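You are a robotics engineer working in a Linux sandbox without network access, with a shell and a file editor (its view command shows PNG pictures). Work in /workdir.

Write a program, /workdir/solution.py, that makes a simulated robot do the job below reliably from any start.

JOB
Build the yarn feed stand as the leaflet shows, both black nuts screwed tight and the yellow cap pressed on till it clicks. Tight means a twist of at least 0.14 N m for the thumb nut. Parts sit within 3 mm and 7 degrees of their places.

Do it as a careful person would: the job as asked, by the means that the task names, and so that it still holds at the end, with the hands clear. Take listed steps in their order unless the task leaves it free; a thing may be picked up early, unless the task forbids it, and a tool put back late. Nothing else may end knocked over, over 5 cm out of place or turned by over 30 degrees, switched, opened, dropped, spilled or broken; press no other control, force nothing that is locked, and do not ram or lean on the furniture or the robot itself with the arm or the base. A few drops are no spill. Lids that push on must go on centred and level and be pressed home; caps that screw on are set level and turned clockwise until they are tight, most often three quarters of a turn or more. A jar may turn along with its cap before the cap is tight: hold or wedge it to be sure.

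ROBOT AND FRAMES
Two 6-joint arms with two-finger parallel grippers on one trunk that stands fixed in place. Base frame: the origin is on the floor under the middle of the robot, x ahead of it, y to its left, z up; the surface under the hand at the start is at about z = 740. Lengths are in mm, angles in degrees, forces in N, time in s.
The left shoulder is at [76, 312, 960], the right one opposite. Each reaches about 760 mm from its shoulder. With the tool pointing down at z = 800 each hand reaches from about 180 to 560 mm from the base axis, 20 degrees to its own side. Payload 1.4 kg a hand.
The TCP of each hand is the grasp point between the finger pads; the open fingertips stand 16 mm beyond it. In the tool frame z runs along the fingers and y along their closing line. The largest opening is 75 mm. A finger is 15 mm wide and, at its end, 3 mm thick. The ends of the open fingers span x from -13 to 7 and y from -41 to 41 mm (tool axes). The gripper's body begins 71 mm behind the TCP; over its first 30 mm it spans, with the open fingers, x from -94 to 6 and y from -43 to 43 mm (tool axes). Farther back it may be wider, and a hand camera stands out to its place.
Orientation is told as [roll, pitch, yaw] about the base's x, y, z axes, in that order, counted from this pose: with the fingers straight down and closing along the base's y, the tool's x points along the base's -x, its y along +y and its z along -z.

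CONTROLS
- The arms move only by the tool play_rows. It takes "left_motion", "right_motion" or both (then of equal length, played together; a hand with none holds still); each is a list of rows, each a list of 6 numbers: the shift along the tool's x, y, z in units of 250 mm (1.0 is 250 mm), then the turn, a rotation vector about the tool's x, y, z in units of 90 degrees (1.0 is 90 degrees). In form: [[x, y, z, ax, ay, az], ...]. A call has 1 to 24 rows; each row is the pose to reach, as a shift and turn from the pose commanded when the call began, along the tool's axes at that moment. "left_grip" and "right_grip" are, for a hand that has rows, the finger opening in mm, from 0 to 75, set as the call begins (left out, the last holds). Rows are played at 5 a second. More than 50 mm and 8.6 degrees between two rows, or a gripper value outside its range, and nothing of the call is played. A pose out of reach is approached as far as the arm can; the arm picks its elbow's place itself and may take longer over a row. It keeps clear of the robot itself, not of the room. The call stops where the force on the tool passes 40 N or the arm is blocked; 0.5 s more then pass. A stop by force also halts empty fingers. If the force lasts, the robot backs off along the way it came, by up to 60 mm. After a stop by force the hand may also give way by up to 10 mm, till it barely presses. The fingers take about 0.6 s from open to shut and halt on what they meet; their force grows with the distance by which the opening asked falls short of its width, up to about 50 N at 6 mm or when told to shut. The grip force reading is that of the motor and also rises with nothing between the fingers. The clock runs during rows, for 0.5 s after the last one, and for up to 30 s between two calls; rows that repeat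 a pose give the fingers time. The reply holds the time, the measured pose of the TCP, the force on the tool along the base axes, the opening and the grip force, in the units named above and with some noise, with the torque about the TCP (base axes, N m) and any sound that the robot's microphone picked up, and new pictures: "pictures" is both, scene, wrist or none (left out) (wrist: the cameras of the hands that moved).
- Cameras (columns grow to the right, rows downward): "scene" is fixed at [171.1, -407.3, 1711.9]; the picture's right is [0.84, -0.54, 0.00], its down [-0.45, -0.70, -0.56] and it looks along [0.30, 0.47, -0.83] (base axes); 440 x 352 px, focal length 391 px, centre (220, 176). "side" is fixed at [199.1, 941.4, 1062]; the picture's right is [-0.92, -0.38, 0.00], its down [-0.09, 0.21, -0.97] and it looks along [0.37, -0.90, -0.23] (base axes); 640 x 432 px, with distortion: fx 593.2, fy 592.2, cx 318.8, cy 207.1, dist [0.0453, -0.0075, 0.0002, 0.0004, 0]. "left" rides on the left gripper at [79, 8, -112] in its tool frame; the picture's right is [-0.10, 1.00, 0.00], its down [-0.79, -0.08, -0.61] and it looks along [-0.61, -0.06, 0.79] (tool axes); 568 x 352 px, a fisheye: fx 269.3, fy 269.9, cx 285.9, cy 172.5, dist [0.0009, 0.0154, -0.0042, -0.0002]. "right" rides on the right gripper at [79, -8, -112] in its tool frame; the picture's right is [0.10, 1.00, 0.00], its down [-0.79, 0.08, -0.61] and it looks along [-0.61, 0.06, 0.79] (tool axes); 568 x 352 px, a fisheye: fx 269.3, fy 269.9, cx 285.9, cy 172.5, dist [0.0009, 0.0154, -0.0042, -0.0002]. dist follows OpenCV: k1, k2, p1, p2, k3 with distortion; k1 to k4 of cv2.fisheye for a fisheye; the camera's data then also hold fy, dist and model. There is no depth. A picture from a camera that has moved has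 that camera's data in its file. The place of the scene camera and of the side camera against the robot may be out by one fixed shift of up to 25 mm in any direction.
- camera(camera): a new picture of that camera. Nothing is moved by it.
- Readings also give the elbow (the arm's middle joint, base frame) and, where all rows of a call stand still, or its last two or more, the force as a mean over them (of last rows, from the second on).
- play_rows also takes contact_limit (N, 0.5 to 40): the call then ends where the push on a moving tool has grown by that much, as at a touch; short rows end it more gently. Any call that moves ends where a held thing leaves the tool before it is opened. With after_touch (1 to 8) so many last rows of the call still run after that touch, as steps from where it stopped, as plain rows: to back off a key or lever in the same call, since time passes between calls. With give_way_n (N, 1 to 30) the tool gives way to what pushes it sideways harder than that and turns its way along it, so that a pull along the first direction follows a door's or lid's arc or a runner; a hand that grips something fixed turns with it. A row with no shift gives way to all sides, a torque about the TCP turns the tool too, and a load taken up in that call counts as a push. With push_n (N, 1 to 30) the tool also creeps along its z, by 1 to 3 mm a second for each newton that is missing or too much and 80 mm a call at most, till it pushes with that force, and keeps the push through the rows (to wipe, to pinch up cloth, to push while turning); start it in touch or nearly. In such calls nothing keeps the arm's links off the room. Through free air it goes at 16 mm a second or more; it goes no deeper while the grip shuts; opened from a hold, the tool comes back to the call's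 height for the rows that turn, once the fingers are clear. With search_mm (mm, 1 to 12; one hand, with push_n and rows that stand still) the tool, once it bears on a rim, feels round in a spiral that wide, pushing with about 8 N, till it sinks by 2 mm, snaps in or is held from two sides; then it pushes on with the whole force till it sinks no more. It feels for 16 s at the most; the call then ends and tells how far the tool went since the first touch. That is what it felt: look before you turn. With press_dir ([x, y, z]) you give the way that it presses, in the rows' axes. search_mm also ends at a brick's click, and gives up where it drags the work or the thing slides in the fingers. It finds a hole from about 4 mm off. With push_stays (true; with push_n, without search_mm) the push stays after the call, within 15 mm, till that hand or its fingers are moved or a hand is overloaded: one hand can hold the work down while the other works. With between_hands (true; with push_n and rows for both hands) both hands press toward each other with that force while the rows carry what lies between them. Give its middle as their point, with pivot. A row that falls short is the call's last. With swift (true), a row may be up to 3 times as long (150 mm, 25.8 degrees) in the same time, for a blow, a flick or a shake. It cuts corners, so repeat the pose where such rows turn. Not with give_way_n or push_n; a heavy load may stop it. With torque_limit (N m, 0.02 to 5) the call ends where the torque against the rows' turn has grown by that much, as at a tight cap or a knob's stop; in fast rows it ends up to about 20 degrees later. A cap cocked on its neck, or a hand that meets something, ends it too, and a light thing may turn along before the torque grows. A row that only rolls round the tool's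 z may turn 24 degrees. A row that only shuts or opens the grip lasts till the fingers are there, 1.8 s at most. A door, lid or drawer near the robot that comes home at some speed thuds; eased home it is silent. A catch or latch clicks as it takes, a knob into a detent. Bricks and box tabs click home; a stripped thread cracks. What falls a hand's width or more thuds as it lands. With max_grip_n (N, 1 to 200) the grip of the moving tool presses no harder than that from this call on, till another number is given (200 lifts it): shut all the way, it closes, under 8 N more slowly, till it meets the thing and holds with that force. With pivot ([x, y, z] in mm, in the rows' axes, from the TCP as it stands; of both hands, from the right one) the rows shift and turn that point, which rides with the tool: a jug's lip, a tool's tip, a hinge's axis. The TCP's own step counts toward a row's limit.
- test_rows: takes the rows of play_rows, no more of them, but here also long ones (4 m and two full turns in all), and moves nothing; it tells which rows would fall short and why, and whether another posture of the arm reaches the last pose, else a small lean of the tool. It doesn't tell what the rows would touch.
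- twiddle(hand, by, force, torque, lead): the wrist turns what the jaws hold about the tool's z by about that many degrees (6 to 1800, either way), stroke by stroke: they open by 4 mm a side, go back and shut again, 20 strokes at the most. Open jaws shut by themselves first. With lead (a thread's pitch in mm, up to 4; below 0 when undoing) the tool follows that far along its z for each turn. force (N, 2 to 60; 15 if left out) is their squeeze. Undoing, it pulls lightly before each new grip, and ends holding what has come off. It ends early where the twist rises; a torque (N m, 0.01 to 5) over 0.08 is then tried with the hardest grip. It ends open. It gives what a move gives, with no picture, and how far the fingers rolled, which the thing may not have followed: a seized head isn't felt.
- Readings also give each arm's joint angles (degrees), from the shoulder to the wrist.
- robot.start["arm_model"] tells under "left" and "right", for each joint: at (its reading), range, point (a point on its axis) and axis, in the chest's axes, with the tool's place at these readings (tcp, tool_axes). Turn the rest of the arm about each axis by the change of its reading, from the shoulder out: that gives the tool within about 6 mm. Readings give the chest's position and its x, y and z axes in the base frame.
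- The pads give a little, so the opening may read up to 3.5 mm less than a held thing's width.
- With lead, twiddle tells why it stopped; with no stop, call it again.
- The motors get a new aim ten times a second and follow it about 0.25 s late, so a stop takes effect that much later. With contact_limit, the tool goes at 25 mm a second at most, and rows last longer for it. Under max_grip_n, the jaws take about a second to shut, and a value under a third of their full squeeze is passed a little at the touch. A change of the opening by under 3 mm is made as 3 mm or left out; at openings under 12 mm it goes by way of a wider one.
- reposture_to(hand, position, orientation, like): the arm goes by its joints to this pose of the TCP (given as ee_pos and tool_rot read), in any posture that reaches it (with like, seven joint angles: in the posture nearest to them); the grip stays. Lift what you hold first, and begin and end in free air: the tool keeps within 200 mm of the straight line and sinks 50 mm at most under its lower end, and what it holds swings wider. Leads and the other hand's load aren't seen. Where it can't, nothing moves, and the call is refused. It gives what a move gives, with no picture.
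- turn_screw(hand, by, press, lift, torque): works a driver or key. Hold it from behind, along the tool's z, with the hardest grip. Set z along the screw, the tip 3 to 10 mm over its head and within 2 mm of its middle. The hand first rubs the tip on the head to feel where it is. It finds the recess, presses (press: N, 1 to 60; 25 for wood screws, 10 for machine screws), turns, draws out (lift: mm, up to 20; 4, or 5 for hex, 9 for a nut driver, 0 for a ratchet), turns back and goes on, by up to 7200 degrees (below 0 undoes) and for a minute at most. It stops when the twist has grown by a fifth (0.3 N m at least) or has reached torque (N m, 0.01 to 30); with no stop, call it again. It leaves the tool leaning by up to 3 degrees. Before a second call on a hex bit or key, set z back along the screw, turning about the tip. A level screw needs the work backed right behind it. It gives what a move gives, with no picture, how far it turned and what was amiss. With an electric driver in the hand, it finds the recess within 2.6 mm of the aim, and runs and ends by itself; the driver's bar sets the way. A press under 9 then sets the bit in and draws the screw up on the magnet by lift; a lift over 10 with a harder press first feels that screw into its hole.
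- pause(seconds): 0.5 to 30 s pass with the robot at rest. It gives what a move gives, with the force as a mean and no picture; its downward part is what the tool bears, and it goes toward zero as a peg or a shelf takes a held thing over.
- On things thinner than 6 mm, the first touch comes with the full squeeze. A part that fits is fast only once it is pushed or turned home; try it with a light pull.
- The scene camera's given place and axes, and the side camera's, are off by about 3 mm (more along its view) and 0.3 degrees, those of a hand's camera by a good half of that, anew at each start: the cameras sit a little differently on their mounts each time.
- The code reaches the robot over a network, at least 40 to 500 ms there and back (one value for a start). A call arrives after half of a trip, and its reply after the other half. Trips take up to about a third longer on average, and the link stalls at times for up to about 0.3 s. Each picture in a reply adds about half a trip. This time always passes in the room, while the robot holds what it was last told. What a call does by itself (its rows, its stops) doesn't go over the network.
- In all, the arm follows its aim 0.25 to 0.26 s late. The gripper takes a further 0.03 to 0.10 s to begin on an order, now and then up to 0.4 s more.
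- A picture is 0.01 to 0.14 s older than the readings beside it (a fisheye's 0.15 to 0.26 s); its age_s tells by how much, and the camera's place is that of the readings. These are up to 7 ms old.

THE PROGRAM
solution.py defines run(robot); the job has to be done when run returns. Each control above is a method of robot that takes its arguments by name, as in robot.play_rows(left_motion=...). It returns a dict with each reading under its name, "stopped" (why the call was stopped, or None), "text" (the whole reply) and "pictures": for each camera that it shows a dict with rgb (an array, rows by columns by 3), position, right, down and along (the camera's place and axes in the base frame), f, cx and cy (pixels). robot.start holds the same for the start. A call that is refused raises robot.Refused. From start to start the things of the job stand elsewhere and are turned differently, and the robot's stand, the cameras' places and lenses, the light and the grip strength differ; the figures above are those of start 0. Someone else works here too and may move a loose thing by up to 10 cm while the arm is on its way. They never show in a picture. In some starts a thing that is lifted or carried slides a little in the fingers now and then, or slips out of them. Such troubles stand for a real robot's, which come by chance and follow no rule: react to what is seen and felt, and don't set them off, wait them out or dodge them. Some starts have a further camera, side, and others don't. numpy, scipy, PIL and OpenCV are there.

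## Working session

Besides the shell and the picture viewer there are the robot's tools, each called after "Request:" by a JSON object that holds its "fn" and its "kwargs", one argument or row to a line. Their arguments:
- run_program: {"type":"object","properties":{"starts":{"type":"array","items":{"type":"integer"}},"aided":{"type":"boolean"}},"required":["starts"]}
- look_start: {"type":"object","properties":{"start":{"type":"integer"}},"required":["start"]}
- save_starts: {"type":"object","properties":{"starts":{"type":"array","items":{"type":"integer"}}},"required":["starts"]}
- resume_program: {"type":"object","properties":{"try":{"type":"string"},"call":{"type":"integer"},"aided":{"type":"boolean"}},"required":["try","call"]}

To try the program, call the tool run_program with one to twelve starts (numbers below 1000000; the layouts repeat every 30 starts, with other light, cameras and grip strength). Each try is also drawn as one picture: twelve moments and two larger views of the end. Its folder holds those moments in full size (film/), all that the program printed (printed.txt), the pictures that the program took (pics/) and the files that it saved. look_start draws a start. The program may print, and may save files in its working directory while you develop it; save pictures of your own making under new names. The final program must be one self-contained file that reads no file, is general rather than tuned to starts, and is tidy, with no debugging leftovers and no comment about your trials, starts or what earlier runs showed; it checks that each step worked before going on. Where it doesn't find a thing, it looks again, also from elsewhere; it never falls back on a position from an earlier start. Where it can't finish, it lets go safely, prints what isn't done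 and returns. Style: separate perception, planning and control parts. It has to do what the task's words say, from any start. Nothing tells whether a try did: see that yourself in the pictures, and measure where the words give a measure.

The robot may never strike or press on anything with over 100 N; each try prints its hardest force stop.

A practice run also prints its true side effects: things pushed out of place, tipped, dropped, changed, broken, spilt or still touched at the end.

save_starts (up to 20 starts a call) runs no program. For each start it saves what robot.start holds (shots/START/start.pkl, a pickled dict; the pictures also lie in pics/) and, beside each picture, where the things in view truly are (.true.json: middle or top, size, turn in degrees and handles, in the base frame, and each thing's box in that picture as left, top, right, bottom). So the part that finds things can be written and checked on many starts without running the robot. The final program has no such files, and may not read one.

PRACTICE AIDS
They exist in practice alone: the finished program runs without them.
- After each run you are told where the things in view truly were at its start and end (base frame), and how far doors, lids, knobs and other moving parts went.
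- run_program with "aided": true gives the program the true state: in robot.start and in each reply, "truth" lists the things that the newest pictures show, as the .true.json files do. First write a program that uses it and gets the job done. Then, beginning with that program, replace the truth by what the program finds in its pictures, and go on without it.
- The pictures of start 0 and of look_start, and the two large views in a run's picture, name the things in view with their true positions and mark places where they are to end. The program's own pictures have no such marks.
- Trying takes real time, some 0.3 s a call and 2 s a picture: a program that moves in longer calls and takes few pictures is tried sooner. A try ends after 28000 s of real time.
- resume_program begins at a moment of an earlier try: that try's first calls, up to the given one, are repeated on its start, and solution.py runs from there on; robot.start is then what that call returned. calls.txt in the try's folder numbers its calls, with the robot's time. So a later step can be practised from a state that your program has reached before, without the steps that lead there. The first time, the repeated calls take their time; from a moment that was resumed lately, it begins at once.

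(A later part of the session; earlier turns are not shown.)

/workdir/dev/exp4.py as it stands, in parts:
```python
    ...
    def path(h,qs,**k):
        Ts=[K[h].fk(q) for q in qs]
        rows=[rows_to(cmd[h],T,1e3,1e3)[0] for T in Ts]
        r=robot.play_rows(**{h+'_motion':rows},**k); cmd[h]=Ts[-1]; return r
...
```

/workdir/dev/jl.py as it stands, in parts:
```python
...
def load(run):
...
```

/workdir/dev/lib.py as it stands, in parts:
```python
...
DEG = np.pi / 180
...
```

```bash
cd /workdir && grep -h HEARD runs/*/notes.txt | sed 's/.*HEARD//' | sort | uniq -c; cat > tmp/n1.py <<'E'
import sys; sys.path.insert(0,'/workdir/dev')
from jl import *
run,side,a,b=sys.argv[1],sys.argv[2],int(sys.argv[3]),int(sys.argv[4])
S,ch,L=load(run); last=None
for e in L[a-1:b]:
    d=e[side]; r=e['r']
    tr=[t for t in r.get('truth',[]) if 'nut' in t['name'] and t['centre'][2]>790]
    s=' '.join('%s y%s'%(t['centre'],t.get('yaw')) for t in tr)
    R=d['tool'][:3,:3]; yaw=np.degrees(np.arctan2(-R[0,1],R[1,1]))
    print(e['n'],0 if d['aims'] is None else len(d['aims']),'yaw %.1f'%yaw,'lag',((d['aim']-d['q'])/DEG).round(1),'F',d['F'].round(1),'T',d['T'],d['w'],d['g'],(r['stopped'] or '')[:20],s if s!=last else ''); last=s
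E
python3 tmp/n1.py 018_start41 left 128 200; python3 - <<'E'
import pickle
S,L=pickle.load(open('/workdir/runs/018_start41/log.pkl','rb'))
print(L[167][2]['text']); print([t for t in L[165][2]['truth'] if 'nut' in t['name']])
E
```

```text
      1  snap
128 18 yaw 72.8 lag [ 0.1 -0.   1.6 -2.3 -0.1 -2.7] F [-3.8  3.1 -0.2] T [ 0.03 -0.02 -0.04] 41.5 0.0  [461.0, 67.0, 810.0] y-22.0
129 2 yaw 73.0 lag [ 0.1 -0.1  1.7 -2.3 -0.1 -2.9] F [-0.2  0.6  0.4] T [0.03 0.   0.  ] 41.5 0.1  
130 2 yaw 73.3 lag [ 0.1 -0.1  1.9 -2.5 -0.1 -3.3] F [-3.2  2.8  0.1] T [-0.02 -0.14  0.  ] 24.9 26.1  
131 21 yaw -127.0 lag [-0.2  2.6 -3.   3.3  0.4 -4.6] F [-4.5  1.2  0.1] T [0.09 0.11 0.02] 24.9 27.0  [461.0, 67.0, 810.0] y137.0
132 4 yaw -124.4 lag [ 0.   0.5 -0.8  1.5  0.2 -2.9] F [ 3.8 -1.6  2.4] T [ 0.07  0.04 -0.06] 24.9 26.7  [461.0, 67.0, 810.0] y139.0
133 2 yaw -124.2 lag [ 0.   0.6 -0.9  1.5  0.2 -3. ] F [ 0.2 -0.3  0. ] T [ 0.02 -0.03 -0.01] 41.8 0.2  
134 18 yaw 73.0 lag [-0.  -0.   1.4 -2.2 -0.4 -3.1] F [-3.9  3.7  0.3] T [ 0.01 -0.02 -0.01] 41.8 0.0  [461.0, 67.0, 810.0] y142.0
135 2 yaw 73.2 lag [ 0.  -0.1  1.8 -2.4 -0.1 -3.3] F [-3.5  2.9  0. ] T [-0.02 -0.1  -0.06] 24.6 26.2  
136 21 yaw -127.4 lag [-0.1  2.1 -1.9  2.1  0.5 -4.1] F [-5.   1.8  0.1] T [ 0.   -0.08  0.09] 24.6 25.6  [461.0, 67.0, 809.0] y-58.0
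137 4 yaw -125.0 lag [-0.1  0.4 -0.6  1.4  0.1 -2.7] F [ 3.7 -1.5  2.3] T [-0.05 -0.02 -0.09] 24.6 26.6  [461.0, 67.0, 809.0] y-56.0
138 2 yaw -124.9 lag [-0.1  0.5 -0.9  1.5  0.1 -2.8] F [-0.3  0.1  0.2] T [-0.01 -0.01  0.  ] 41.8 0.0  
139 18 yaw 73.0 lag [-0.   0.2  1.3 -2.2 -0.4 -3.1] F [-4.4  3.6  0.1] T [ 0.02 -0.04 -0.03] 41.8 0.0  [461.0, 67.0, 809.0] y-55.0
140 2 yaw 73.1 lag [-0.   0.2  1.4 -2.3 -0.4 -3.2] F [-4.2  3.6  0. ] T [ 0.02 -0.02 -0.04] 41.8 0.2  
141 2 yaw 73.2 lag [-0.  -0.2  2.1 -2.6 -0.1 -3.2] F [-2.8  2.4  0.3] T [-0.03  0.07  0.01] 24.9 26.1  
142 21 yaw -127.1 lag [-0.   2.4 -2.4  2.6  0.7 -4.4] F [-4.2  1.8  0.5] T [0.07 0.12 0.05] 24.9 25.7  [461.0, 67.0, 809.0] y106.0
143 4 yaw -124.4 lag [-0.1  0.6 -0.9  1.6  0.2 -3. ] F [ 3.9 -1.6  2.6] T [-0.07 -0.07 -0.03] 24.9 25.5  [461.0, 67.0, 809.0] y109.0
144 2 yaw -124.6 lag [-0.1  0.6 -0.8  1.4  0.2 -2.8] F [-0.   0.1  0.1] T [0.   0.01 0.  ] 41.8 0.0  
145 18 yaw 72.9 lag [-0.1  0.2  1.3 -1.8 -0.2 -3. ] F [-3.2  2.2  0.3] T [ 0.01 -0.04 -0.07] 41.8 0.0  [461.0, 67.0, 809.0] y110.0
146 2 yaw 73.1 lag [-0.   0.1  1.5 -2.1 -0.1 -3.2] F [-3.   2.5  0.2] T [0.02 0.03 0.01] 24.6 26.2  
147 21 yaw -125.9 lag [ 0.   2.9 -3.4  3.8  0.6 -5.6] F [-4.3  1.3  1. ] T [0.15 0.16 0.24] 24.6 25.8  [461.0, 67.0, 808.0] y-90.0
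148 4 yaw -124.1 lag [-0.   0.4 -0.5  1.1  0.1 -2. ] F [ 4.3 -1.6  3.6] T [ 0.07  0.12 -0.2 ] 24.6 24.8  [461.0, 67.0, 808.0] y-88.0
149 2 yaw -124.2 lag [-0.   0.4 -0.5  1.   0.1 -1.9] F [ 0.1 -0.3  0.2] T [-0.04  0.01 -0.01] 41.8 0.1  
150 12 yaw -12.1 lag [ 0.   1.  -0.3 -0.4 -0.9 -2.7] F [-2.8  2.2 -0. ] T [-0.03 -0.04 -0.03] 41.8 0.0  
151 2 yaw -12.0 lag [-0.1  0.8 -0.1 -0.5 -0.7 -2.9] F [-3.1  2.6  0.2] T [-0.12 -0.12 -0.02] 24.4 55.3  
152 3 yaw -11.9 lag [-0.2 -0.6  1.  -1.4 -1.6 -2.9] F [0.6 0.4 0.2] T [-0.05 -0.06 -0.02] 24.4 55.2  
153 3 yaw -11.9 lag [-0.3 -0.6  0.8 -1.3 -1.7 -2.9] F [ 0.7 -0.2 -0.4] T [-0.02 -0.04  0.  ] 24.4 55.0  
154 3 yaw -11.8 lag [-0.3 -0.7  0.9 -1.3 -1.7 -3. ] F [ 0.5 -0.1 -0.8] T [0.   0.01 0.02] 24.4 54.9  
155 3 yaw -11.8 lag [-0.3 -0.7  0.9 -1.3 -1.7 -2.9] F [ 0.4 -0.4 -0.8] T [ 0.   -0.02  0.01] 24.4 55.1  
156 3 yaw -11.8 lag [-0.3 -0.7  0.9 -1.3 -1.7 -2.9] F [ 0.6 -0.3 -0.9] T [ 0.01 -0.05  0.  ] 24.4 54.9  
157 3 yaw -11.8 lag [-0.3 -0.7  0.9 -1.3 -1.7 -2.9] F [ 0.7 -0.3 -1. ] T [-0.05  0.02  0.04] 24.4 55.6  
158 3 yaw -11.8 lag [-0.3 -0.7  0.9 -1.3 -1.7 -2.9] F [ 0.5 -0.5 -1. ] T [-0.02 -0.04 -0.05] 24.4 54.5  
159 3 yaw -11.8 lag [-0.3 -0.7  0.9 -1.3 -1.7 -2.9] F [ 0.6 -0.3 -1.1] T [ 0.04 -0.01  0.02] 24.4 55.5  
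160 3 yaw -11.8 lag [-0.3 -0.7  0.9 -1.3 -1.7 -2.9] F [ 0.7 -0.2 -1.2] T [-0.02  0.03  0.03] 24.4 54.9  
161 3 yaw -11.8 lag [-0.3 -0.7  0.9 -1.3 -1.7 -2.9] F [ 0.7 -0.1 -0.9] T [0.02 0.01 0.02] 24.4 54.9  
162 4 yaw -10.5 lag [-0.2 -0.1  0.1 -0.2 -0.5 -1.4] F [-0.6  0.7 -0.8] T [ 0.1  -0.03 -0.15] 24.4 55.2  [461.0, 67.0, 808.0] y-87.0
163 2 yaw -8.9 lag [-0.2 -0.1  0.  -0.7 -1.2 -2.9] F [-1.5  1.  -0.6] T [-0.05 -0.03 -0.03] 41.5 0.0  
164 10 yaw 73.0 lag [ 0.1  0.5  0.6 -1.7 -0.2 -2.8] F [-4.2  3.6 -0.3] T [ 0.   -0.03 -0.03] 41.5 0.1  
165 14 yaw 72.9 lag [ 0.2 -0.5  1.6 -2.7  0.8 -3.5] F [-3.   2.6 -0.5] T [-0.09  0.02  0.02] 41.5 0.1  
166 2 yaw 72.9 lag [ 0.2 -0.5  1.7 -2.8  0.8 -3.5] F [-3.3  3.1 -0.2] T [-0.03  0.01 -0.01] 41.5 0.1  
167 2 yaw 72.8 lag [ 0.2 -0.5  1.6 -2.7  0.8 -3.4] F [-1.8  1.4 -0.2] T [-0.05  0.01  0.04] 24.9 27.1  
168 21 yaw 72.2 lag [0. 0. 0. 0. 0. 0.] F [-3.4  3.1 -2.2] T [ 0.06  0.05 -0.12] 24.9 27.4 stopped in row 3 (le [461.0, 67.0, 808.0] y-88.0
169 3 yaw 72.4 lag [ 0.  -0.1  0.1 -0.1  0.  -0.2] F [-3.5  3.  -2.2] T [ 0.04  0.05 -0.1 ] 24.9 28.4  
170 2 yaw 72.4 lag [ 0.  -0.1  0.1 -0.1 -0.  -0.2] F [-0.1 -0.2 -0.1] T [-0.01  0.03 -0.01] 41.8 0.2  
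171 11 yaw -14.4 lag [-0.5 -1.8  1.1 -1.4 -0.7 -1.6] F [ 3.3 -2.7 -0.7] T [-0.01  0.02  0.03] 41.8 0.2  
172 13 yaw -14.7 lag [ 0.   0.2 -0.  -0.8 -0.1 -0.6] F [-1.6  0.9  0.7] T [-0.03  0.07 -0.04] 41.8 0.0  
173 2 yaw -14.5 lag [-0.   0.   0.1 -0.9 -0.5 -0.7] F [-1.1  1.7  0.2] T [-0.28  0.18 -0.08] 24.4 54.7  
174 3 yaw -14.8 lag [-0.1 -0.6  0.9 -1.3 -1.2 -2.6] F [0.3 0.5 0.4] T [-0.21  0.11  0.16] 24.4 55.0  
175 3 yaw -14.9 lag [-0.2 -0.5  0.6 -1.1 -1.4 -2.8] F [ 0.5 -0.3  0.3] T [-0.12  0.04  0.23] 24.4 55.4  
176 3 yaw -15.0 lag [-0.2 -0.6  0.8 -1.3 -1.6 -2.8] F [ 0.8 -0.4  0.4] T [-0.06  0.03  0.21] 24.4 55.1  
177 3 yaw -15.1 lag [-0.3 -0.5  0.7 -1.2 -1.6 -2.8] F [ 0.7 -0.  -0.2] T [-0.04  0.04  0.23] 24.4 54.9  [461.0, 67.0, 808.0] y-89.0
178 3 yaw -15.3 lag [-0.3 -0.5  0.7 -1.1 -1.6 -2.7] F [ 0.6 -0.2 -0.2] T [-0.04  0.05  0.2 ] 24.4 54.8  
179 3 yaw -15.5 lag [-0.3 -0.5  0.7 -1.1 -1.5 -2.7] F [ 0.7 -0.2 -0. ] T [-0.05  0.03  0.23] 24.4 55.3  
180 3 yaw -15.8 lag [-0.3 -0.5  0.6 -1.1 -1.5 -2.6] F [ 0.7 -0.5 -0.6] T [-0.05  0.04  0.25] 24.4 55.2  
181 3 yaw -16.0 lag [-0.3 -0.5  0.6 -1.1 -1.6 -2.7] F [ 0.5 -0.4 -0.2] T [0.   0.04 0.25] 24.4 54.8  
182 3 yaw -16.2 lag [-0.3 -0.5  0.8 -1.2 -1.6 -2.7] F [ 0.7 -0.3 -0.2] T [-0.05  0.01  0.23] 24.4 55.0  [461.0, 67.0, 808.0] y-90.0
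183 3 yaw -16.4 lag [-0.4 -0.5  0.6 -1.1 -1.7 -2.8] F [ 0.5 -0.5 -0.3] T [-0.04  0.01  0.25] 24.4 55.2  
184 3 yaw -16.1 lag [-0.1  0.  -0.1  0.1 -0.3 -0.3] F [-0.1  0.5  0. ] T [-0.07 -0.02 -0.04] 24.4 55.1  [461.0, 67.0, 808.0] y-89.0
185 2 yaw -16.1 lag [-0.1  0.  -0.1  0.1 -0.2 -0.4] F [ 0.   0.1 -0.1] T [-0.01  0.01 -0.03] 41.5 0.1  [461.0, 67.0, 808.0] y-90.0
186 11 yaw 70.6 lag [ 0.1  0.4  0.8 -1.2 -0.5 -0.3] F [-4.3  3.2 -0.1] T [ 0.02 -0.07 -0.02] 41.5 0.1  
187 14 yaw 70.2 lag [ 0.2 -0.1  0.9 -1.3  0.5 -0.6] F [-0.1 -1.   0.5] T [-0.02  0.03  0.  ] 41.5 0.1  
188 2 yaw 70.2 lag [ 0.1 -0.2  1.  -1.6  0.5 -0.7] F [ 0.3 -0.1  1. ] T [-0.07 -0.06  0.01] 24.9 26.5  
189 21 yaw -130.1 lag [0. 0. 0. 0. 0. 0.] F [-0.5 -0.7  0.3] T [-0.01 -0.01  0.  ] 0.0 42.5 stopped in row 20 (l [461.0, 67.0, 808.0] y-100.0
190 3 yaw -130.1 lag [0. 0. 0. 0. 0. 0.] F [-0.  -0.2  0.1] T [-0.04 -0.01  0.01] 0.0 42.2  
191 2 yaw -130.1 lag [-0.   0.1 -0.1  0.1 -0.1 -0. ] F [-0.3 -0.3  0.1] T [-0.04 -0.02  0.  ] 41.2 0.0  
192 13 yaw -15.1 lag [ 0.6  1.  -1.3  0.9  0.4  0.7] F [-3.   1.9  0. ] T [-0.04 -0.07 -0.03] 41.2 0.1  
193 14 yaw -15.4 lag [ 0.3  0.4 -0.6  0.4 -0.3  0.5] F [-2.3  2.2 -0.5] T [-0.01 -0.03 -0.04] 41.2 0.0  
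194 2 yaw -15.5 lag [ 0.3  0.4 -0.6  0.5  0.2  0.4] F [-0.6  0.9 -0.1] T [-0.05  0.08 -0.06] 24.6 55.1  
195 3 yaw -16.1 lag [-0.  -0.5  0.6 -1.  -1.2 -2.2] F [ 1.  -1.5  1.2] T [-0.07  0.07  0.36] 24.6 55.2  
196 3 yaw -16.6 lag [-0.2 -0.4  0.6 -1.  -1.4 -2.5] F [ 1.6 -1.9  1.8] T [-0.06  0.01  0.35] 24.6 55.2  
197 3 yaw -16.5 lag [-0.   0.  -0.  -0.  -0.1 -0. ] F [ 0.4 -0.8  2. ] T [-0.23 -0.05 -0.08] 24.6 54.9  
198 2 yaw -16.5 lag [ 0.  -0.   0.  -0.  -0.1  0. ] F [ 1.1 -1.   0.5] T [ 0.01  0.04 -0.04] 41.5 0.0  
199 6 yaw -16.4 lag [ 0.4 -1.4  0.7  0.6  0.1  0.5] F [ 3.4 -1.4 -0.9] T [-0.02 -0.02 -0.03] 41.5 0.0  
200 2 yaw -16.4 lag [ 0.4 -1.4  0.8  0.5  0.1  0.4] F [ 3.3 -1.9 -0.6] T [ 0.01  0.   -0.05] 41.5 0.0  
time_s: 393.4
left_ee_pos: [458.3, 60.9, 822.0]
left_tool_rot: [-1.1, -24.9, 72.7]
left_ft_force: [-3.4, 3.1, -2.2]
left_wrist_torque: [0.06, 0.05, -0.12]
left_gripper_width: 24.9
left_grasp_force: 27.4
left_joint angles: [34.6, 53.3, 0.0, 62.6, 70.9, 114.0, 108.6]
left_elbow: [250.9, 167.8, 1118.1]
right_ee_pos: [328.5, -300.4, 976.0]
right_tool_rot: [-0.2, -4.6, -0.2]
right_ft_force: [-1.2, 0.1, -0.4]
right_wrist_torque: [0.0, 0.01, -0.04]
right_gripper_width: 0.0
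right_grasp_force: 41.6
right_joint angles: [0.1, 4.5, 0.0, 100.2, 70.7, 90.2, 0.2]
right_elbow: [101.1, -300.2, 1223.0]
left joints allow a turn about the tool's z of: [60.0, 0.0]
chest position: [0.1, 0.1, 959.9]
chest axes: [[1.0, 0.0, -0.0001], [0.0, 1.0, 0.0], [0.0001, 0.0, 1.0]]
stopped in row 3 (left hand): the torque grew by the amount asked; the commanded pose is now the measured one
[{'name': 'thumb nut', 'centre': [461.0, 67.0, 808.0], 'size': [26.0, 26.0, 12.0], 'yaw': -87.0, 'tilt': 0, 'foot_top_z': [802.0, 814.0]}, {'name': 'thumb nut', 'centre': [370.0, -199.0, 754.0], 'size': [26.0, 26.0, 12.0], 'yaw': -94.0, 'tilt': 0, 'foot_top_z': [748.0, 760.0]}]
```

```bash
cd /workdir && for s in 33 36 40 34; do echo "== $s"; grep -v "back \[\|turned\|STOPPED stopped in row [3-7] " runs/018_start$s/notes.txt | cut -c1-150 | grep -B7 -A3 "no longer\|does not go on\|force" | head -60; done
```

```text
== 33
[138 370]   tighten [0.18 0.2  0.16 0.19 0.17 0.16 0.15 0.18 0.14 0.16]
[143 381]   nut at 60.97 0.0
[160 416]   tighten [0.06 0.12 0.09 0.1  0.09 0.1  0.13 0.11 0.12 0.12]
[166 432] STOPPED stopped in row 13 (left hand): the held thing left the tool; the comma
[184 467]   tighten [-0.24 -0.29 -0.25 -0.28 -0.26 -0.26 -0.25 -0.26 -0.28 -0.27]
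[191 485]   nut at 60.92 0.0
[192 488] LOST thumb nut [478.  59. 800.]
[192 488] TROUBLE thumb nut the nut is no longer on the post
[196 496] search ['thumb nut'] [478.35  58.9  740.  ]
[198 503] search ['thumb nut'] [500.  80. 740.]
[200 508] search ['thumb nut'] [500. -80. 740.]
--
[324 919]    rub [-1.04  2.96] -3.7 -3.7 [-2.  -0.6  2.2]
[325 924]    rub [-2.79  4.26] -4.0 -4.0 [2.1 1.8 3.3]
[327 930] held thumb nut True [ 7.04  0.14 15.23] 24.6 0.36
[328 935]    land [0.25 2.19] -3.4 -3.4 [-4.2 -3.2  1.8]
[329 940]    rub [-0.04  1.6 ] -3.5 -3.5 [-2.9 -1.3  2.5]
[330 946]    rub [-1.64  3.46] -3.7 -3.7 [-1.1 -1.   3.9]
[333 954] held thumb nut True [ 6.87  0.19 15.39] 24.6 0.35
[333 954] TROUBLE thumb nut the thumb nut does not go on
[341 975] LOST thumb nut [ 371. -166.  754.]
[342 978] search ['thumb nut', 'thumb nut'] [478.35  58.9  740.  ]
[345 985] shifted left strip [  6.6 -10.8  -0.    0.    0.   -2.1] 0.27 2 -> 0.98 4
== 36
[236 570] shifted right strip [ 10.9 -10.8   2.8   0.1  -0.3   0. ] 0.49 27 -> 0.71 12
[236 570] shifted right blue cone [11.   8.2 -1.5 -0.   0.3 -0. ] 0.52 37 -> 0.82 5
[236 570] shifted right wax ring [ 8.8 10.5  0.5  0.   0.  -0. ] 0.30 0 -> 0.92 4
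[236 570]   nut at 69.54 8.377580409572783
[238 573] STOPPED stopped in row 2 (right hand): the torque grew by the amount asked; th
[245 588]   nut at 69.09 11.17010721276371
[246 591] LOST thumb nut [491. -33. 809.]
[246 591] TROUBLE thumb nut the nut is no longer on the post
[248 594] search ['thumb nut'] [490.6  -32.75 740.  ]
[249 598] STOPPED stopped in row 14 (right hand): the arm was blocked; the commanded pos
[249 598] TROUBLE thumb nut the right arm was stopped: stopped in row 14 (right hand): the arm was blocked; the commanded pose is now the measured one
== 40
[301 598] stroke 25 180
[306 611]   nut at 68.02 0.0
[322 645]   nut at 67.25 0.0
[339 687]   nut at 66.46 0.0
[356 737]   nut at 65.5 0.0
[373 786]   nut at 64.31 0.0
[374 789] LOST thumb nut [463. -30. 804.]
[374 789] TROUBLE thumb nut the nut is no longer on the post
[377 793] CRASH Traceback (most recent call last):
  File "solution.py", line 2011, in experiment
    fit(j.choose(kind,side,place),place); break
    ~~~^^^^^^^^^^^^^^^^^^^^^^^^^^^^^^^^^
  File "solution.py", line 1788, in screw_on
    self.run_down(arm, nut, place, handling)
    ~~~~~~~~~~~~~^^^^^^^^^^^^^^^^^^^^^^^^^^^
  File "solution.py", line 1818, in run_down
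    raise Trouble("the nut is no longer on the post")
<run_path>.Trouble: the nut is no longer on the post

During handling of the above exception, another exception occurred:

== 34
[144 332]   nut at 62.53 0.0
[160 354]   tighten [0.05 0.06 0.04 0.1  0.06 0.06 0.08 0.07 0.05 0.08]
[183 400]   tighten [0.01 0.13 0.14 0.17 0.21 0.18 0.2  0.17 0.2  0.19]
[189 413]   nut at 62.01 0.0
[192 421] STOPPED stopped in row 1 (left hand): the held thing left the tool; the comman
[192 421] TROUBLE thumb nut the left arm was stopped: stopped in row 1 (left hand): the held thing left the tool; the commanded pose is now the measur
[196 427] stroke 25 200
[197 429] TROUBLE thumb nut the left arm was stopped: stopped in row 4 (left hand): the force on the tool passed its limit at 61 N (the readings are f
[201 435] stroke 25 200
[205 447]   nut at 62.04 0.0
[214 460]   tighten [0.27 0.3  0.31]
```

```bash
cd /workdir && python3 tmp/n1.py 018_start40 right 336 377 | cut -c1-190; sed -n '/^\[356/,/^\[377/p' runs/018_start40/notes.txt | cut -c1-150; echo; python3 tmp/n1.py 018_start34 left 186 198 | cut -c1-170
```

```text
336 14 yaw 130.0 lag [-0.2  0.2  3.7 -2.  -0.5  2.3] F [0.1 0.5 1.1] T [-0.04  0.04  0.02] 41.8 0.1  [480.0, 79.0, 808.0] y-65.0 [473.0, -11.0, 813.0] y135.0
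337 14 yaw 129.9 lag [-0.2 -1.   5.7 -3.2 -0.4  2.2] F [-5.3 -2.4  0. ] T [-0.01 -0.02  0.06] 41.8 0.3  
338 14 yaw 129.9 lag [-0.3  0.2  2.2 -1.5 -0.6  2.2] F [-0.6 -0.6  0.1] T [-0.04  0.01  0.  ] 41.8 0.1  
339 2 yaw 129.9 lag [-0.2  0.2  2.2 -1.4 -0.6  2.2] F [-0.9 -0.4  0.2] T [-0.05  0.    0.03] 41.8 0.0  
340 2 yaw 129.8 lag [-0.3 -0.2  3.1 -2.9 -0.6  2. ] F [-2.8 -1.5  0.1] T [-0.05 -0.04 -0.03] 24.8 24.8  
341 19 yaw -49.5 lag [-0.   3.5 -3.6  3.1 -0.   3.4] F [-4.4 -4.5  0.2] T [-0.1   0.16  0.05] 24.8 24.9  [480.0, 79.0, 808.0] y-65.0 [473.0, -11.0, 813.0] y-42.0
342 4 yaw -48.4 lag [ 0.   0.4 -0.5  0.6  0.1  1.3] F [ 0.3  0.2 -0.8] T [-0.01  0.   -0.1 ] 24.8 23.9  [480.0, 79.0, 808.0] y-65.0 [473.0, -11.0, 813.0] y-41.0
343 2 yaw -48.0 lag [ 0.1  0.7 -1.2  2.3  0.   1.8] F [ 2.6  2.8 -0.4] T [0.   0.01 0.  ] 41.8 0.0  
344 17 yaw 130.2 lag [-0.4  1.1  2.8 -0.3  0.4  1.2] F [-4.  -1.8  0.2] T [ 0.02 -0.01 -0.05] 41.8 0.1  
345 14 yaw 129.9 lag [-0.1 -0.5  3.6 -2.3 -0.4  2.4] F [-3.6 -1.8 -0.9] T [-0.04  0.    0.02] 41.8 0.0  
346 14 yaw 129.8 lag [-0.2 -0.6  3.5 -2.1 -0.4  2.2] F [-3.5 -2.1 -0.2] T [ 0.03 -0.03  0.01] 41.8 0.1  
347 14 yaw 129.8 lag [-0.2  0.2  2.3 -1.3 -0.4  2.2] F [-2.6 -1.6  0.3] T [-0.03 -0.01  0.04] 41.8 0.0  
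348 2 yaw 129.6 lag [-0.2 -0.5  3.5 -3.2 -0.5  2. ] F [-3.9 -2.  -0. ] T [-0.02 -0.07  0.  ] 24.6 24.8  
349 19 yaw -49.4 lag [-0.   3.6 -3.4  2.7  0.   3.4] F [-4.6 -4.7  0. ] T [-0.13  0.15  0.03] 24.6 24.2  [480.0, 79.0, 808.0] y-65.0 [473.0, -11.0, 812.0] y140.0
350 4 yaw -48.1 lag [ 0.1  0.6 -1.   0.9  0.1  1.6] F [3.1 3.5 0.9] T [-0.03  0.01 -0.06] 24.6 23.7  [480.0, 79.0, 808.0] y-65.0 [473.0, -11.0, 812.0] y142.0
351 2 yaw -48.0 lag [ 0.   0.7 -1.6  2.4  0.   1.6] F [4.4 4.  0. ] T [-0.03 -0.01 -0.01] 41.6 0.1  [480.0, 79.0, 808.0] y-65.0 [473.0, -11.0, 813.0] y142.0
352 17 yaw 130.1 lag [-0.4  1.3  2.8 -0.1  0.1  1.2] F [-3.  -1.4  0.2] T [ 0.01  0.02 -0.03] 41.6 0.0  
353 14 yaw 130.0 lag [-0.1  0.5  2.  -1.2 -0.4  2.4] F [-1.   0.6 -0.2] T [-0.03  0.02  0.01] 41.6 0.2  
354 14 yaw 129.8 lag [-0.3  0.1  3.1 -1.5 -0.6  2.1] F [-5.  -3.   0.1] T [-0.03 -0.04  0.02] 41.6 0.0  
355 14 yaw 130.0 lag [-0.3 -0.3  4.2 -2.3 -0.7  2.2] F [-3.9 -2.5  0.5] T [-0.02 -0.06  0.  ] 41.6 0.4  
356 2 yaw 130.0 lag [-0.3 -0.3  4.2 -2.3 -0.7  2.2] F [-3.7 -2.   0.1] T [-0.01 -0.05 -0.01] 41.6 0.3  
357 2 yaw 129.8 lag [-0.3 -0.8  4.3 -3.7 -0.6  2. ] F [-3.8 -2.   0.2] T [ 0.   -0.11  0.02] 24.6 24.7  [480.0, 79.0, 808.0] y-65.0 [473.0, -11.0, 813.0] y141.0
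358 19 yaw -49.5 lag [ 0.1  3.4 -3.2  2.7  0.2  3.5] F [-4.5 -4.6  0.5] T [-0.12  0.17  0.06] 24.6 24.6  [480.0, 79.0, 808.0] y-65.0 [473.0, -11.0, 812.0] y-38.0
359 4 yaw -48.2 lag [ 0.1  0.8 -1.3  1.1  0.1  1.6] F [2.3 2.  0. ] T [ 0.03  0.02 -0.09] 24.6 24.7  [480.0, 79.0, 808.0] y-65.0 [473.0, -11.0, 812.0] y-36.0
360 2 yaw -48.1 lag [ 0.   0.6 -1.2  2.1  0.   1.6] F [4.  3.9 0.4] T [ 0.    0.03 -0.04] 41.6 0.0  
361 17 yaw 130.0 lag [-0.3  0.5  4.  -0.7 -0.2  1.1] F [-1.9 -1.2  0.4] T [-0.01 -0.06  0.01] 41.6 0.1  
362 14 yaw 130.1 lag [-0.3  0.1  2.8 -1.5 -0.5  2.3] F [-4.4 -2.9 -0.2] T [-0.02 -0.01 -0.01] 41.6 0.0  
363 14 yaw 129.9 lag [-0.4 -0.6  3.8 -2.2 -0.5  2.1] F [-1.  -0.3  0.6] T [-0.03  0.    0.  ] 41.6 0.0  
364 14 yaw 130.0 lag [-0.3  0.1  2.3 -1.2 -0.5  2.3] F [0.8 0.3 0.7] T [-0.03  0.    0.02] 41.6 0.0  
365 2 yaw 129.9 lag [-0.3 -0.5  3.5 -3.2 -0.6  2.1] F [-2.6 -1.2  0.3] T [ 0.02 -0.12  0.  ] 24.6 24.5  
366 19 yaw -49.4 lag [ 0.   3.7 -3.7  3.   0.1  3.5] F [-4.8 -5.   0.3] T [-0.13  0.24  0.03] 24.6 24.4  [480.0, 79.0, 808.0] y-65.0 [473.0, -11.0, 812.0] y144.0
367 4 yaw -48.1 lag [ 0.   0.5 -1.   0.9  0.1  1.6] F [1.7 1.3 0.2] T [ 0.    0.04 -0.07] 24.6 24.2  [480.0, 79.0, 808.0] y-65.0 [473.0, -11.0, 812.0] y145.0
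368 2 yaw -48.0 lag [ 0.   0.6 -1.2  2.2  0.   1.7] F [3.9 3.6 0.3] T [-0.02  0.06 -0.02] 41.6 0.0  
369 17 yaw 130.2 lag [-0.4  1.5  2.2  0.  -0.   1.3] F [-4.  -1.8  0.1] T [ 0.02  0.   -0.04] 41.6 0.0  
370 14 yaw 130.1 lag [-0.2  0.3  1.8 -1.1 -0.4  2.5] F [-2.5 -1.5  0.6] T [-0.04  0.01  0.03] 41.6 0.1  
371 14 yaw 129.9 lag [-0.2 -0.2  2.7 -1.6 -0.5  2.3] F [-0.8 -1.4  1. ] T [-0.05 -0.03 -0.01] 41.6 0.1  
372 14 yaw 129.8 lag [-0.2 -0.2  4.3 -2.1 -0.4  2.1] F [-3.1 -2.3  0.1] T [-0.04 -0.03  0.  ] 41.6 0.0  
373 2 yaw 129.8 lag [-0.2 -0.2  4.3 -2.1 -0.4  2.1] F [-4.1 -1.9  0.8] T [ 0.01 -0.02  0.02] 41.6 0.0  
374 2 yaw 129.8 lag [-0.3  0.1  3.6 -2.  -0.4  2.1] F [-3.2 -1.7  0.3] T [-0.04  0.04  0.  ] 0.0 0.2  
375 0 yaw 129.8 lag [-0.3  0.2  3.5 -2.  -0.4  2.1] F [-2.3 -1.2  0.8] T [ 0.03  0.03 -0.02] 0.0 0.0  
376 4 yaw 131.3 lag [-0.1 -1.6  4.9 -2.   0.   1.6] F [0.2 0.3 0.2] T [ 0.    0.   -0.03] 0.0 0.1  
377 2 yaw 131.4 lag [-0.1 -1.6  5.  -2.1  0.   1.6] F [0.  0.1 0. ] T [ 0.    0.02 -0.04] 16.0 0.0  
[356 737]   nut at 65.5 0.0
[358 744]   turned 0.06 [0.86 1.1  7.83]
[361 751]   back [ -8.65 -11.84 -11.95]
[362 754]   back [-4.55 -7.37 -9.  ]
[363 758]   back [-3.94 -6.44 -7.03]
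[366 768]   turned 0.03 [0.58 0.93 7.11]
[369 775]   back [-10.09 -10.27 -12.34]
[370 778]   back [-2.   -5.87 -7.48]
[371 782]   back [-2.42 -5.86 -6.79]
[373 786]   nut at 64.31 0.0
[374 789] LOST thumb nut [463. -30. 804.]
[374 789] TROUBLE thumb nut the nut is no longer on the post
[377 793] CRASH Traceback (most recent call last):

186 10 yaw 72.1 lag [ 0.2  0.7  0.3 -0.5 -0.7 -1.2] F [-3.2  3.2 -0.2] T [ 0.02 -0.05 -0.01] 41.4 0.0  [457.0, 67.0, 808.0] y-69.0
187 14 yaw 71.6 lag [ 0.1 -0.2  1.3 -1.6  0.4 -1.8] F [0.4 0.9 0.7] T [0.02 0.03 0.03] 41.4 0.0  
188 14 yaw 71.5 lag [ 0.1 -0.1  1.  -1.7  0.7 -1.6] F [-1.2  0.9 -0.6] T [ 0.    0.04 -0.08] 41.4 0.0  
189 2 yaw 71.5 lag [ 0.1 -0.1  1.1 -1.7  0.7 -1.6] F [-1.6  1.7  0. ] T [-0.03  0.08 -0.09] 41.4 0.1  
190 2 yaw 71.5 lag [ 0.1 -0.1  1.  -1.9  0.7 -1.7] F [-1.3  1.2  0.2] T [-0.05 -0.01 -0.02] 24.9 25.7  
191 21 yaw -128.5 lag [-0.5  1.7 -1.3  1.   2.8 -2.7] F [-5.7  0.2  0.7] T [-0.19  0.19  0.03] 21.0 23.4  
192 4 yaw -128.9 lag [0. 0. 0. 0. 0. 0.] F [0.4 0.5 0.3] T [-0.01  0.02  0.01] 0.0 41.2 stopped in row 1 (le 
193 3 yaw -128.9 lag [-0.   0.  -0.1  0.   0.  -0. ] F [ 0.2 -0.3  0.3] T [-0.01  0.01 -0.04] 0.0 40.6  
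194 2 yaw -129.0 lag [-0.  -0.1  0.1 -0.1 -0.   0.1] F [ 1.3 -0.7  0.3] T [0.03 0.02 0.04] 15.9 0.0  
195 8 yaw -128.8 lag [-0.3  0.7 -0.6  0.6  0.3 -0.6] F [-3.5  1.2 -0.9] T [-0.02  0.    0.04] 15.9 0.1  
196 0 yaw -128.9 lag [-0.3  0.6 -0.6  0.4  0.2 -0.5] F [-4.  1. -1.] T [-0.07  0.03  0.03] 15.9 0.1  
197 19 yaw -125.7 lag [0. 0. 0. 0. 0. 0.] F [-0.4  1.2  2.4] T [-0.04  0.    0.08] 15.9 0.1 stopped in row 4 (le 
198 3 yaw -126.1 lag [ 0.  -0.   0.1 -0.3 -0.   0.4] F [-3.4  1.1 -0. ] T [-0.01 -0.05  0.06] 15.9 0.1  
```

```bash
cd /workdir && sed -n '/^\[19[0-9] /,/^\[249/p' runs/018_start36/notes.txt | cut -c1-150;  python3 tmp/n1.py 018_start36 right 208 249 | cut -c1-190
```

```text
[190 474]   back [-1.65  5.6   8.04]
[191 477]   back [-2.82 -5.12 -4.64]
[192 480]   back [-2.89 -4.39 -6.3 ]
[194 485] shifted right blue cone [ 7.5 13.7  1.3  0.1 -0.1 -0. ] 0.54 35 -> 0.78 12
[194 485] shifted right wax ring [-1.8 18.   0.2  0.   0.  -0. ] 0.45 2 -> 0.85 8
[194 485]   nut at 67.85 6.283185307179586
[196 488] STOPPED stopped in row 5 (right hand): the torque grew by the amount asked; th
[196 488]   turned -0.07 [-1.83  5.4   5.08]
[199 492]   back [ 4.98  7.8  13.51]
[200 496]   back [ -4.95 -16.18  -6.33]
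[201 499]   back [ -4.17 -11.44  -8.84]
[203 504] shifted right blue cone [11.   6.9  7.8  0.9 -0.2 -0.1] 0.50 38 -> 0.84 33
[203 504] shifted right wax ring [ 6.4  9.6  0.6  0.   0.1 -0.1] 0.42 1 -> 0.84 5
[203 504]   nut at 67.41 9.075712110370514
[205 507] STOPPED stopped in row 4 (right hand): the held thing left the tool; the comma
[205 507]   turned -0.01 [-14.91  30.26  31.61]
[209 513]   back [ -6.18 -11.17 -11.34]
[210 516]   back [5.43 1.85 2.18]
[211 520]   back [ 2.54  2.24 -3.57]
[213 524] shifted right blue cone [-14.5 -20.2  -1.4  -0.1   0.2   0. ] 0.44 0 -> 0.75 14
[213 524] shifted right wax ring [ -4.2 -21.2   0.2   0.    0.   -0. ] 0.32 0 -> 0.89 9
[213 524] shifted right thumb nut [-0.7  3.8  4.3 -1.6 -1.7  0. ] 0.43 17 -> 0.79 24
[213 524]   nut at 70.87 0.0
[215 527] STOPPED stopped in row 3 (right hand): the torque grew by the amount asked; th
[215 527]   turned -0.04 [ 0.46  6.64 -6.87]
[218 531]   back [ 8.01  6.75 12.14]
[219 535]   back [1.57 0.98 2.29]
[221 538] STOPPED stopped in row 3 (right hand): the torque grew by the amount asked; th
[221 538]   turned -0.06 [-4.93  8.31 -2.86]
[224 542]   back [-1.79 -9.81 -5.65]
[225 545]   back [ -5.92 -20.56 -11.01]
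[226 548]   back [ -5.45 -13.38  -8.76]
[229 554] STOPPED stopped in row 3 (right hand): the torque grew by the amount asked; th
[229 554]   turned -0.02 [-5.37 12.13 14.62]
[232 558]   back [ 0.85 -5.82  0.94]
[233 562]   back [ -6.6   -6.67 -12.67]
[234 565]   back [ -3.33 -17.93  -1.7 ]
[236 570] shifted right strip [ 10.9 -10.8   2.8   0.1  -0.3   0. ] 0.49 27 -> 0.71 12
[236 570] shifted right blue cone [11.   8.2 -1.5 -0.   0.3 -0. ] 0.52 37 -> 0.82 5
[236 570] shifted right wax ring [ 8.8 10.5  0.5  0.   0.  -0. ] 0.30 0 -> 0.92 4
[236 570]   nut at 69.54 8.377580409572783
[238 573] STOPPED stopped in row 2 (right hand): the torque grew by the amount asked; th
[238 573]   turned -0.04 [-7.9  16.01 -6.39]
[241 577]   back [ -3.79 -14.2   -8.  ]
[242 580]   back [ 6.68 -1.3   4.28]
[243 583]   back [ -1.87   3.77 -16.03]
[245 588]   nut at 69.09 11.17010721276371
[246 591] LOST thumb nut [491. -33. 809.]
[246 591] TROUBLE thumb nut the nut is no longer on the post
[248 594] search ['thumb nut'] [490.6  -32.75 740.  ]
[249 598] STOPPED stopped in row 14 (right hand): the arm was blocked; the commanded pos
208 7 yaw 116.4 lag [-0.1  4.7 -6.9  4.4 -0.3  1.7] F [-0.1 -0.1  2.6] T [ 0.03 -0.04 -0.02] 41.8 0.8  [482.0, 80.0, 808.0] y-60.0 [486.0, -10.0, 814.0] y-145.0
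209 5 yaw 113.2 lag [ 0.1  1.  -1.3  2.1  0.   2.8] F [-0.8  0.5 -0.1] T [-0.02 -0.01  0.02] 42.0 1.0  
210 14 yaw 112.2 lag [-0.1  1.3 -2.7  0.8 -0.7  1.8] F [-4.1 -2.  -1.4] T [ 0.02 -0.01  0.01] 41.8 0.8  [482.0, 80.0, 808.0] y-60.0 [486.0, -10.0, 814.0] y-144.0
211 14 yaw 112.1 lag [-0.1  1.1 -0.8 -0.8 -0.7  1.6] F [0.5 1.6 1.6] T [-0.06 -0.04 -0.02] 41.8 0.1  
212 14 yaw 111.8 lag [-0.1  1.5 -2.2  0.2 -0.8  1.4] F [-0.2  0.5  1.2] T [-0.07  0.01  0.  ] 41.8 0.3  
213 2 yaw 111.8 lag [-0.1  1.5 -2.2  0.2 -0.8  1.4] F [-0.9 -0.1  0.2] T [ 0.01 -0.01 -0.04] 41.8 0.2  
214 2 yaw 111.9 lag [-0.1  0.6 -0.7  0.8 -0.9  1.6] F [0.9 0.6 0.9] T [-0.08  0.12 -0.05] 25.2 26.4  
215 18 yaw 111.1 lag [0. 0. 0. 0. 0. 0.] F [ 1.   1.6 -1.4] T [-0.18  0.22 -0.04] 25.2 26.4 stopped in row 3 (ri [482.0, 80.0, 808.0] y-60.0 [486.0, -10.0, 814.0] y-145.0
216 3 yaw 111.2 lag [-0.  -0.5  1.  -0.5  0.   0.1] F [ 1.9  1.1 -0.3] T [-0.16  0.26 -0.01] 25.2 26.9  
217 2 yaw 111.8 lag [-0.  -0.1 -1.  -0.1 -0.   0.7] F [ 1.7  0.9 -0.3] T [ 0.01 -0.03  0.  ] 41.1 0.0  
218 5 yaw 111.9 lag [ 0.1 -1.3  1.  -1.1 -0.8  1.6] F [1.7 0.6 0. ] T [-0.07  0.    0.02] 41.1 0.1  
219 14 yaw 111.5 lag [-0.1 -0.5  1.4 -1.5  0.1  1.1] F [ 1.1 -0.6  0.2] T [ 0.01 -0.01  0.02] 41.1 0.0  
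220 2 yaw 111.7 lag [-0.1 -0.1  0.5  1.8  0.   1.3] F [1.1 1.3 0.4] T [-0.1   0.13 -0.02] 25.2 27.5  
221 18 yaw 108.9 lag [0. 0. 0. 0. 0. 0.] F [-5.3 -1.6 -4.4] T [-0.03  0.14 -0.06] 25.0 26.9 stopped in row 3 (ri [482.0, 80.0, 808.0] y-60.0 [486.0, -10.0, 814.0] y-148.0
222 3 yaw 109.1 lag [ 0.   0.7 -1.3  0.6 -0.   0.2] F [-6.  -3.  -3.1] T [-0.04  0.28 -0.07] 25.0 26.6  [482.0, 80.0, 808.0] y-60.0 [486.0, -10.0, 814.0] y-147.0
223 2 yaw 109.5 lag [ 0.   0.9 -0.6  0.9  0.   0.7] F [-3.9 -1.6 -1.4] T [ 0.02 -0.02 -0.01] 41.0 0.3  [482.0, 80.0, 808.0] y-60.0 [486.0, -10.0, 814.0] y-148.0
224 5 yaw 112.4 lag [0.2 0.3 2.4 0.6 0.3 0.9] F [0.5 0.4 1.3] T [-0.04  0.02  0.  ] 41.0 0.1  
225 14 yaw 111.7 lag [-0.1 -0.8  5.2  0.4 -0.2  1.2] F [3.1 2.7 4.6] T [-0.08  0.04  0.  ] 41.0 0.1  
226 14 yaw 111.8 lag [-0.1 -0.6  4.3 -0.6  0.4  1.4] F [2.9 1.6 1.9] T [-0.04  0.05  0.03] 41.0 0.0  
227 14 yaw 112.0 lag [-0.2  1.4  0.5  1.2 -0.4  1.5] F [-1.2 -0.4 -0.5] T [ 0.04 -0.02 -0.05] 41.0 0.0  
228 2 yaw 111.9 lag [-0.2  1.7 -0.3  1.3 -0.5  1.4] F [-0.7 -0.2  0.6] T [-0.08  0.1   0.  ] 24.8 26.7  [482.0, 80.0, 808.0] y-60.0 [486.0, -10.0, 814.0] y-146.0
229 18 yaw 110.9 lag [0. 0. 0. 0. 0. 0.] F [-7.1 -2.6 -3.2] T [ 0.04 -0.06 -0.02] 24.7 26.2 stopped in row 3 (ri 
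230 3 yaw 111.1 lag [ 0.  -0.7  0.4 -1.   0.   0.2] F [-7.  -3.3 -3.7] T [ 0.05 -0.05 -0.02] 24.7 26.3  
231 2 yaw 111.2 lag [-0.1 -1.4  2.8 -1.9 -0.   0.2] F [-3.7 -2.2 -1.1] T [ 0.03  0.01 -0.01] 41.7 0.1  [482.0, 80.0, 808.0] y-60.0 [486.0, -10.0, 814.0] y-145.0
232 5 yaw 111.6 lag [-0.  -1.6  4.5 -1.  -0.3  0.6] F [2.  1.2 2.8] T [-0.06  0.04 -0.03] 41.5 0.1  
233 14 yaw 111.2 lag [-0.1 -1.3  7.1 -3.8  0.5  0.8] F [1.6 0.1 7.2] T [ 0.05 -0.17 -0.01] 41.5 0.0  
234 14 yaw 111.7 lag [-0.1 -0.6  2.8  2.   0.3  1.2] F [3.6 1.8 0. ] T [ 0.   -0.02 -0.04] 41.8 0.7  [482.0, 80.0, 808.0] y-60.0 [486.0, -10.0, 814.0] y-146.0
235 14 yaw 111.6 lag [-0.2 -2.3  5.2 -1.4 -0.3  1.1] F [ 2.1  2.  -0.1] T [-0.01 -0.02 -0.03] 41.7 0.1  
236 2 yaw 111.6 lag [-0.2 -2.3  5.2 -1.4 -0.3  1.1] F [1.7 1.4 0.2] T [-0.04 -0.05 -0.01] 41.7 0.4  
237 2 yaw 111.7 lag [-0.2 -2.8  4.5 -0.2 -0.4  1.3] F [1.1 0.9 0.1] T [-0.04  0.13  0.  ] 25.3 26.7  [482.0, 80.0, 808.0] y-60.0 [486.0, -10.0, 814.0] y-145.0
238 18 yaw 111.5 lag [0. 0. 0. 0. 0. 0.] F [-2.1 -0.6  1. ] T [-0.02  0.04 -0.04] 25.5 27.5 stopped in row 2 (ri 
239 3 yaw 111.4 lag [ 0.  -1.3  3.  -1.1  0.  -0. ] F [1.1 0.2 1. ] T [-0.19  0.27  0.  ] 25.3 26.9  
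240 2 yaw 111.5 lag [ 0.  -1.4  3.2 -2.3 -0.   0.1] F [-0.  -0.1  0.6] T [-0.01  0.01 -0.01] 41.5 0.0  
241 5 yaw 111.5 lag [ 0.1 -0.2  0.2  2.3 -0.3  1. ] F [ 2.5  1.5 -0.4] T [ 0.   -0.03 -0.02] 41.7 1.0  
242 14 yaw 110.8 lag [ 0.  -2.   3.7 -1.9 -0.4  0.5] F [ 0.8  1.1 -0.1] T [-0.01 -0.05  0.01] 41.5 0.1  
243 14 yaw 110.4 lag [ 0.2  1.8  0.8 -2.7  0.2  0.2] F [-5.7 -4.1  3.5] T [ 0.04 -0.15  0.  ] 41.1 0.0  
244 14 yaw 110.2 lag [ 0.1  1.1  3.6 -3.7  0.4 -0.1] F [ 1.5 -0.7  9.2] T [ 0.07 -0.18 -0.04] 41.3 0.1  
245 2 yaw 110.2 lag [ 0.1  1.9  0.7 -2.8  0.4 -0.1] F [-4.1 -2.4  6.2] T [ 0.03 -0.17 -0.02] 41.1 0.1  
246 2 yaw 110.5 lag [ 0.1 -1.9  7.1 -5.4  0.2  0.2] F [-1.7 -1.2  4.1] T [-0.01 -0.02  0.  ] 0.0 4.2  [482.0, 80.0, 808.0] y-60.0 [486.0, -10.0, 814.0] y-151.0
247 0 yaw 110.4 lag [ 0.1 -1.3  7.4 -4.3  0.2  0.1] F [1.9 0.2 7.9] T [ 0.   -0.05  0.  ] 0.0 4.6  
248 4 yaw 110.5 lag [ 0.  -1.1  2.2 -1.1  0.1  0.2] F [1.1 0.3 2. ] T [ 0.02 -0.01 -0.01] 0.0 4.2  
249 14 yaw 45.2 lag [0. 0. 0. 0. 0. 0.] F [ 0.5 -0.4 -0.4] T [ 0.01 -0.04  0.01] 0.0 4.2 stopped in row 14 (r 
```

```bash
cd /workdir && python3 - <<'E'
import sys; sys.path.insert(0,'/workdir/dev')
from jl import *
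for run,cs in (('018_start36',(210,225,226,233,244,245,246)),('018_start40',(353,355,361,372,374))):
    S,ch,L=load(run)
    for n in cs:
        e=L[n-1]; d=e['right']; t=e['r']['text'].split('\n')
        print(n,e['r']['right_joint angles'],'aim',(d['aim']/DEG).round(1),d['tool'][:3,3].round(),e['r']['right_elbow'],'dt %.1f'%(e['t']-L[n-2]['t']),[l for l in t if ':' not in l or 'allow' in l or 'row' in l])
print(np.degrees(ch['right'].limits))
E
grep "stroke" runs/018_*/notes.txt | cut -c1-80; grep -n "allow a turn" -r runs/018_start36/calls.txt | head -3
```

```text
210 [29.4, 69.6, 0.0, 32.7, 79.4, 66.4, -82.1] aim [ 29.4  71.1  29.5  80.5  65.7 -80.4] [488. -28. 815.] [292.9, -169.1, 1051.9] dt 3.5 ["right joints allow a turn about the tool's z of: [10.0, -30.0]"]
225 [29.4, 72.9, 0.0, 21.5, 82.0, 65.7, -81.5] aim [ 29.3  72.   26.9  82.3  65.6 -80.2] [508. -14. 835.] [297.0, -165.9, 1038.0] dt 3.5 ["right joints allow a turn about the tool's z of: [0.0, -30.0]"]
226 [29.4, 72.2, 0.0, 23.4, 82.4, 65.2, -81.6] aim [ 29.4  72.   26.9  82.3  65.6 -80.2] [501. -17. 833.] [296.0, -166.9, 1041.0] dt 3.4 ["right joints allow a turn about the tool's z of: [0.0, -30.0]"]
233 [29.4, 73.5, 0.0, 20.0, 86.1, 65.1, -81.0] aim [ 29.3  72.1  27.2  82.3  65.6 -80.2] [495. -20. 837.] [298.1, -165.9, 1035.1] dt 3.4 ["right joints allow a turn about the tool's z of: [0.0, -30.0]"]
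244 [29.2, 71.1, 0.0, 23.4, 86.1, 65.1, -80.1] aim [ 29.3  72.4  26.5  82.6  65.5 -80.2] [489. -25. 843.] [295.0, -167.9, 1045.0] dt 3.6 ["right joints allow a turn about the tool's z of: [0.0, -30.0]"]
245 [29.2, 70.5, 0.0, 25.9, 85.4, 65.1, -80.1] aim [ 29.3  72.4  26.5  82.6  65.5 -80.2] [485. -27. 838.] [294.9, -169.2, 1048.0] dt 1.0 ["right joints allow a turn about the tool's z of: [0.0, -30.0]"]
246 [29.2, 74.2, 0.0, 19.6, 87.9, 65.3, -80.4] aim [ 29.3  72.4  26.5  82.6  65.5 -80.2] [488. -26. 832.] [298.9, -166.1, 1031.9] dt 3.0 ["right joints allow a turn about the tool's z of: [0.0, -30.0]"]
353 [31.4, 67.7, 0.0, 32.8, 81.9, 67.0, -99.3] aim [ 31.3  68.2  34.7  80.7  66.7 -96.9] [485. -11. 831.] [286.0, -162.1, 1060.0] dt 3.4 ["right joints allow a turn about the tool's z of: [10.0, -10.0]"]
355 [31.6, 68.5, 0.0, 30.4, 83.1, 67.3, -99.1] aim [ 31.3  68.2  34.7  80.7  66.7 -96.9] [486. -10. 834.] [286.0, -160.9, 1057.1] dt 3.5 ["right joints allow a turn about the tool's z of: [10.0, -10.0]"]
361 [31.9, 68.6, 0.0, 29.9, 82.7, 67.2, -98.8] aim [ 31.6  69.2  33.6  82.2  67.  -97.6] [487.  -5. 835.] [286.1, -159.2, 1055.9] dt 4.1 ["right joints allow a turn about the tool's z of: [0.0, -10.0]"]
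372 [31.5, 68.4, 0.0, 30.6, 82.7, 67.1, -99.0] aim [ 31.3  68.3  34.6  80.7  66.7 -96.9] [488.  -9. 834.] [286.0, -161.2, 1056.8] dt 3.4 ["right joints allow a turn about the tool's z of: [0.0, -10.0]"]
374 [31.5, 68.2, 0.0, 30.9, 82.8, 67.1, -99.0] aim [ 31.3  68.3  34.6  80.7  66.7 -96.9] [486. -10. 834.] [286.0, -161.1, 1058.0] dt 2.9 ["right joints allow a turn about the tool's z of: [0.0, -10.0]"]
[[-148.  -88.    2.  -88.    2. -118.]
 [ 173.  118.  175.   88.  178.  118.]]
runs/018_start30/notes.txt:[31 84] stroke 25 200
runs/018_start30/notes.txt:[157 299] stroke 25 200
runs/018_start30/notes.txt:[283 508] stroke 25 200
runs/018_start30/notes.txt:[505 944] stroke 25 200
runs/018_start30/notes.txt:[634 1177] stroke 25 200
runs/018_start30/notes.txt:[794 1446] stroke 25 200
runs/018_start31/notes.txt:[35 90] stroke 25 200
runs/018_start31/notes.txt:[196 482] stroke 25 200
runs/018_start32/notes.txt:[72 217] stroke 25 200
runs/018_start32/notes.txt:[202 562] stroke 25 180
runs/018_start33/notes.txt:[29 79] stroke 0 200
runs/018_start34/notes.txt:[31 80] stroke 25 200
runs/018_start34/notes.txt:[196 427] stroke 25 200
runs/018_start34/notes.txt:[201 435] stroke 25 200
runs/018_start34/notes.txt:[238 514] stroke 25 200
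runs/018_start34/notes.txt:[385 786] stroke 25 200
runs/018_start35/notes.txt:[44 136] stroke 0 200
runs/018_start35/notes.txt:[180 513] stroke 5 200
runs/018_start36/notes.txt:[43 106] stroke 25 200
runs/018_start36/notes.txt:[189 470] stroke 25 160
runs/018_start37/notes.txt:[31 81] stroke 0 200
runs/018_start37/notes.txt:[178 415] stroke 5 200
runs/018_start38/notes.txt:[31 82] stroke 15 200
runs/018_start38/notes.txt:[153 394] stroke 20 200
runs/018_start38/notes.txt:[278 637] stroke 20 200
runs/018_start38/notes.txt:[551 1150] stroke 20 200
runs/018_start39/notes.txt:[36 93] stroke 25 200
runs/018_start39/notes.txt:[222 495] stroke 25 180
runs/018_start40/notes.txt:[31 76] stroke 25 200
runs/018_start40/notes.txt:[163 319] stroke 25 200
runs/018_start40/notes.txt:[301 598] stroke 25 180
runs/018_start41/notes.txt:[38 109] stroke 25 200
runs/018_start41/notes.txt:[220 505] stroke 25 200
runs/018_start41/notes.txt:[348 754] stroke 25 200
```

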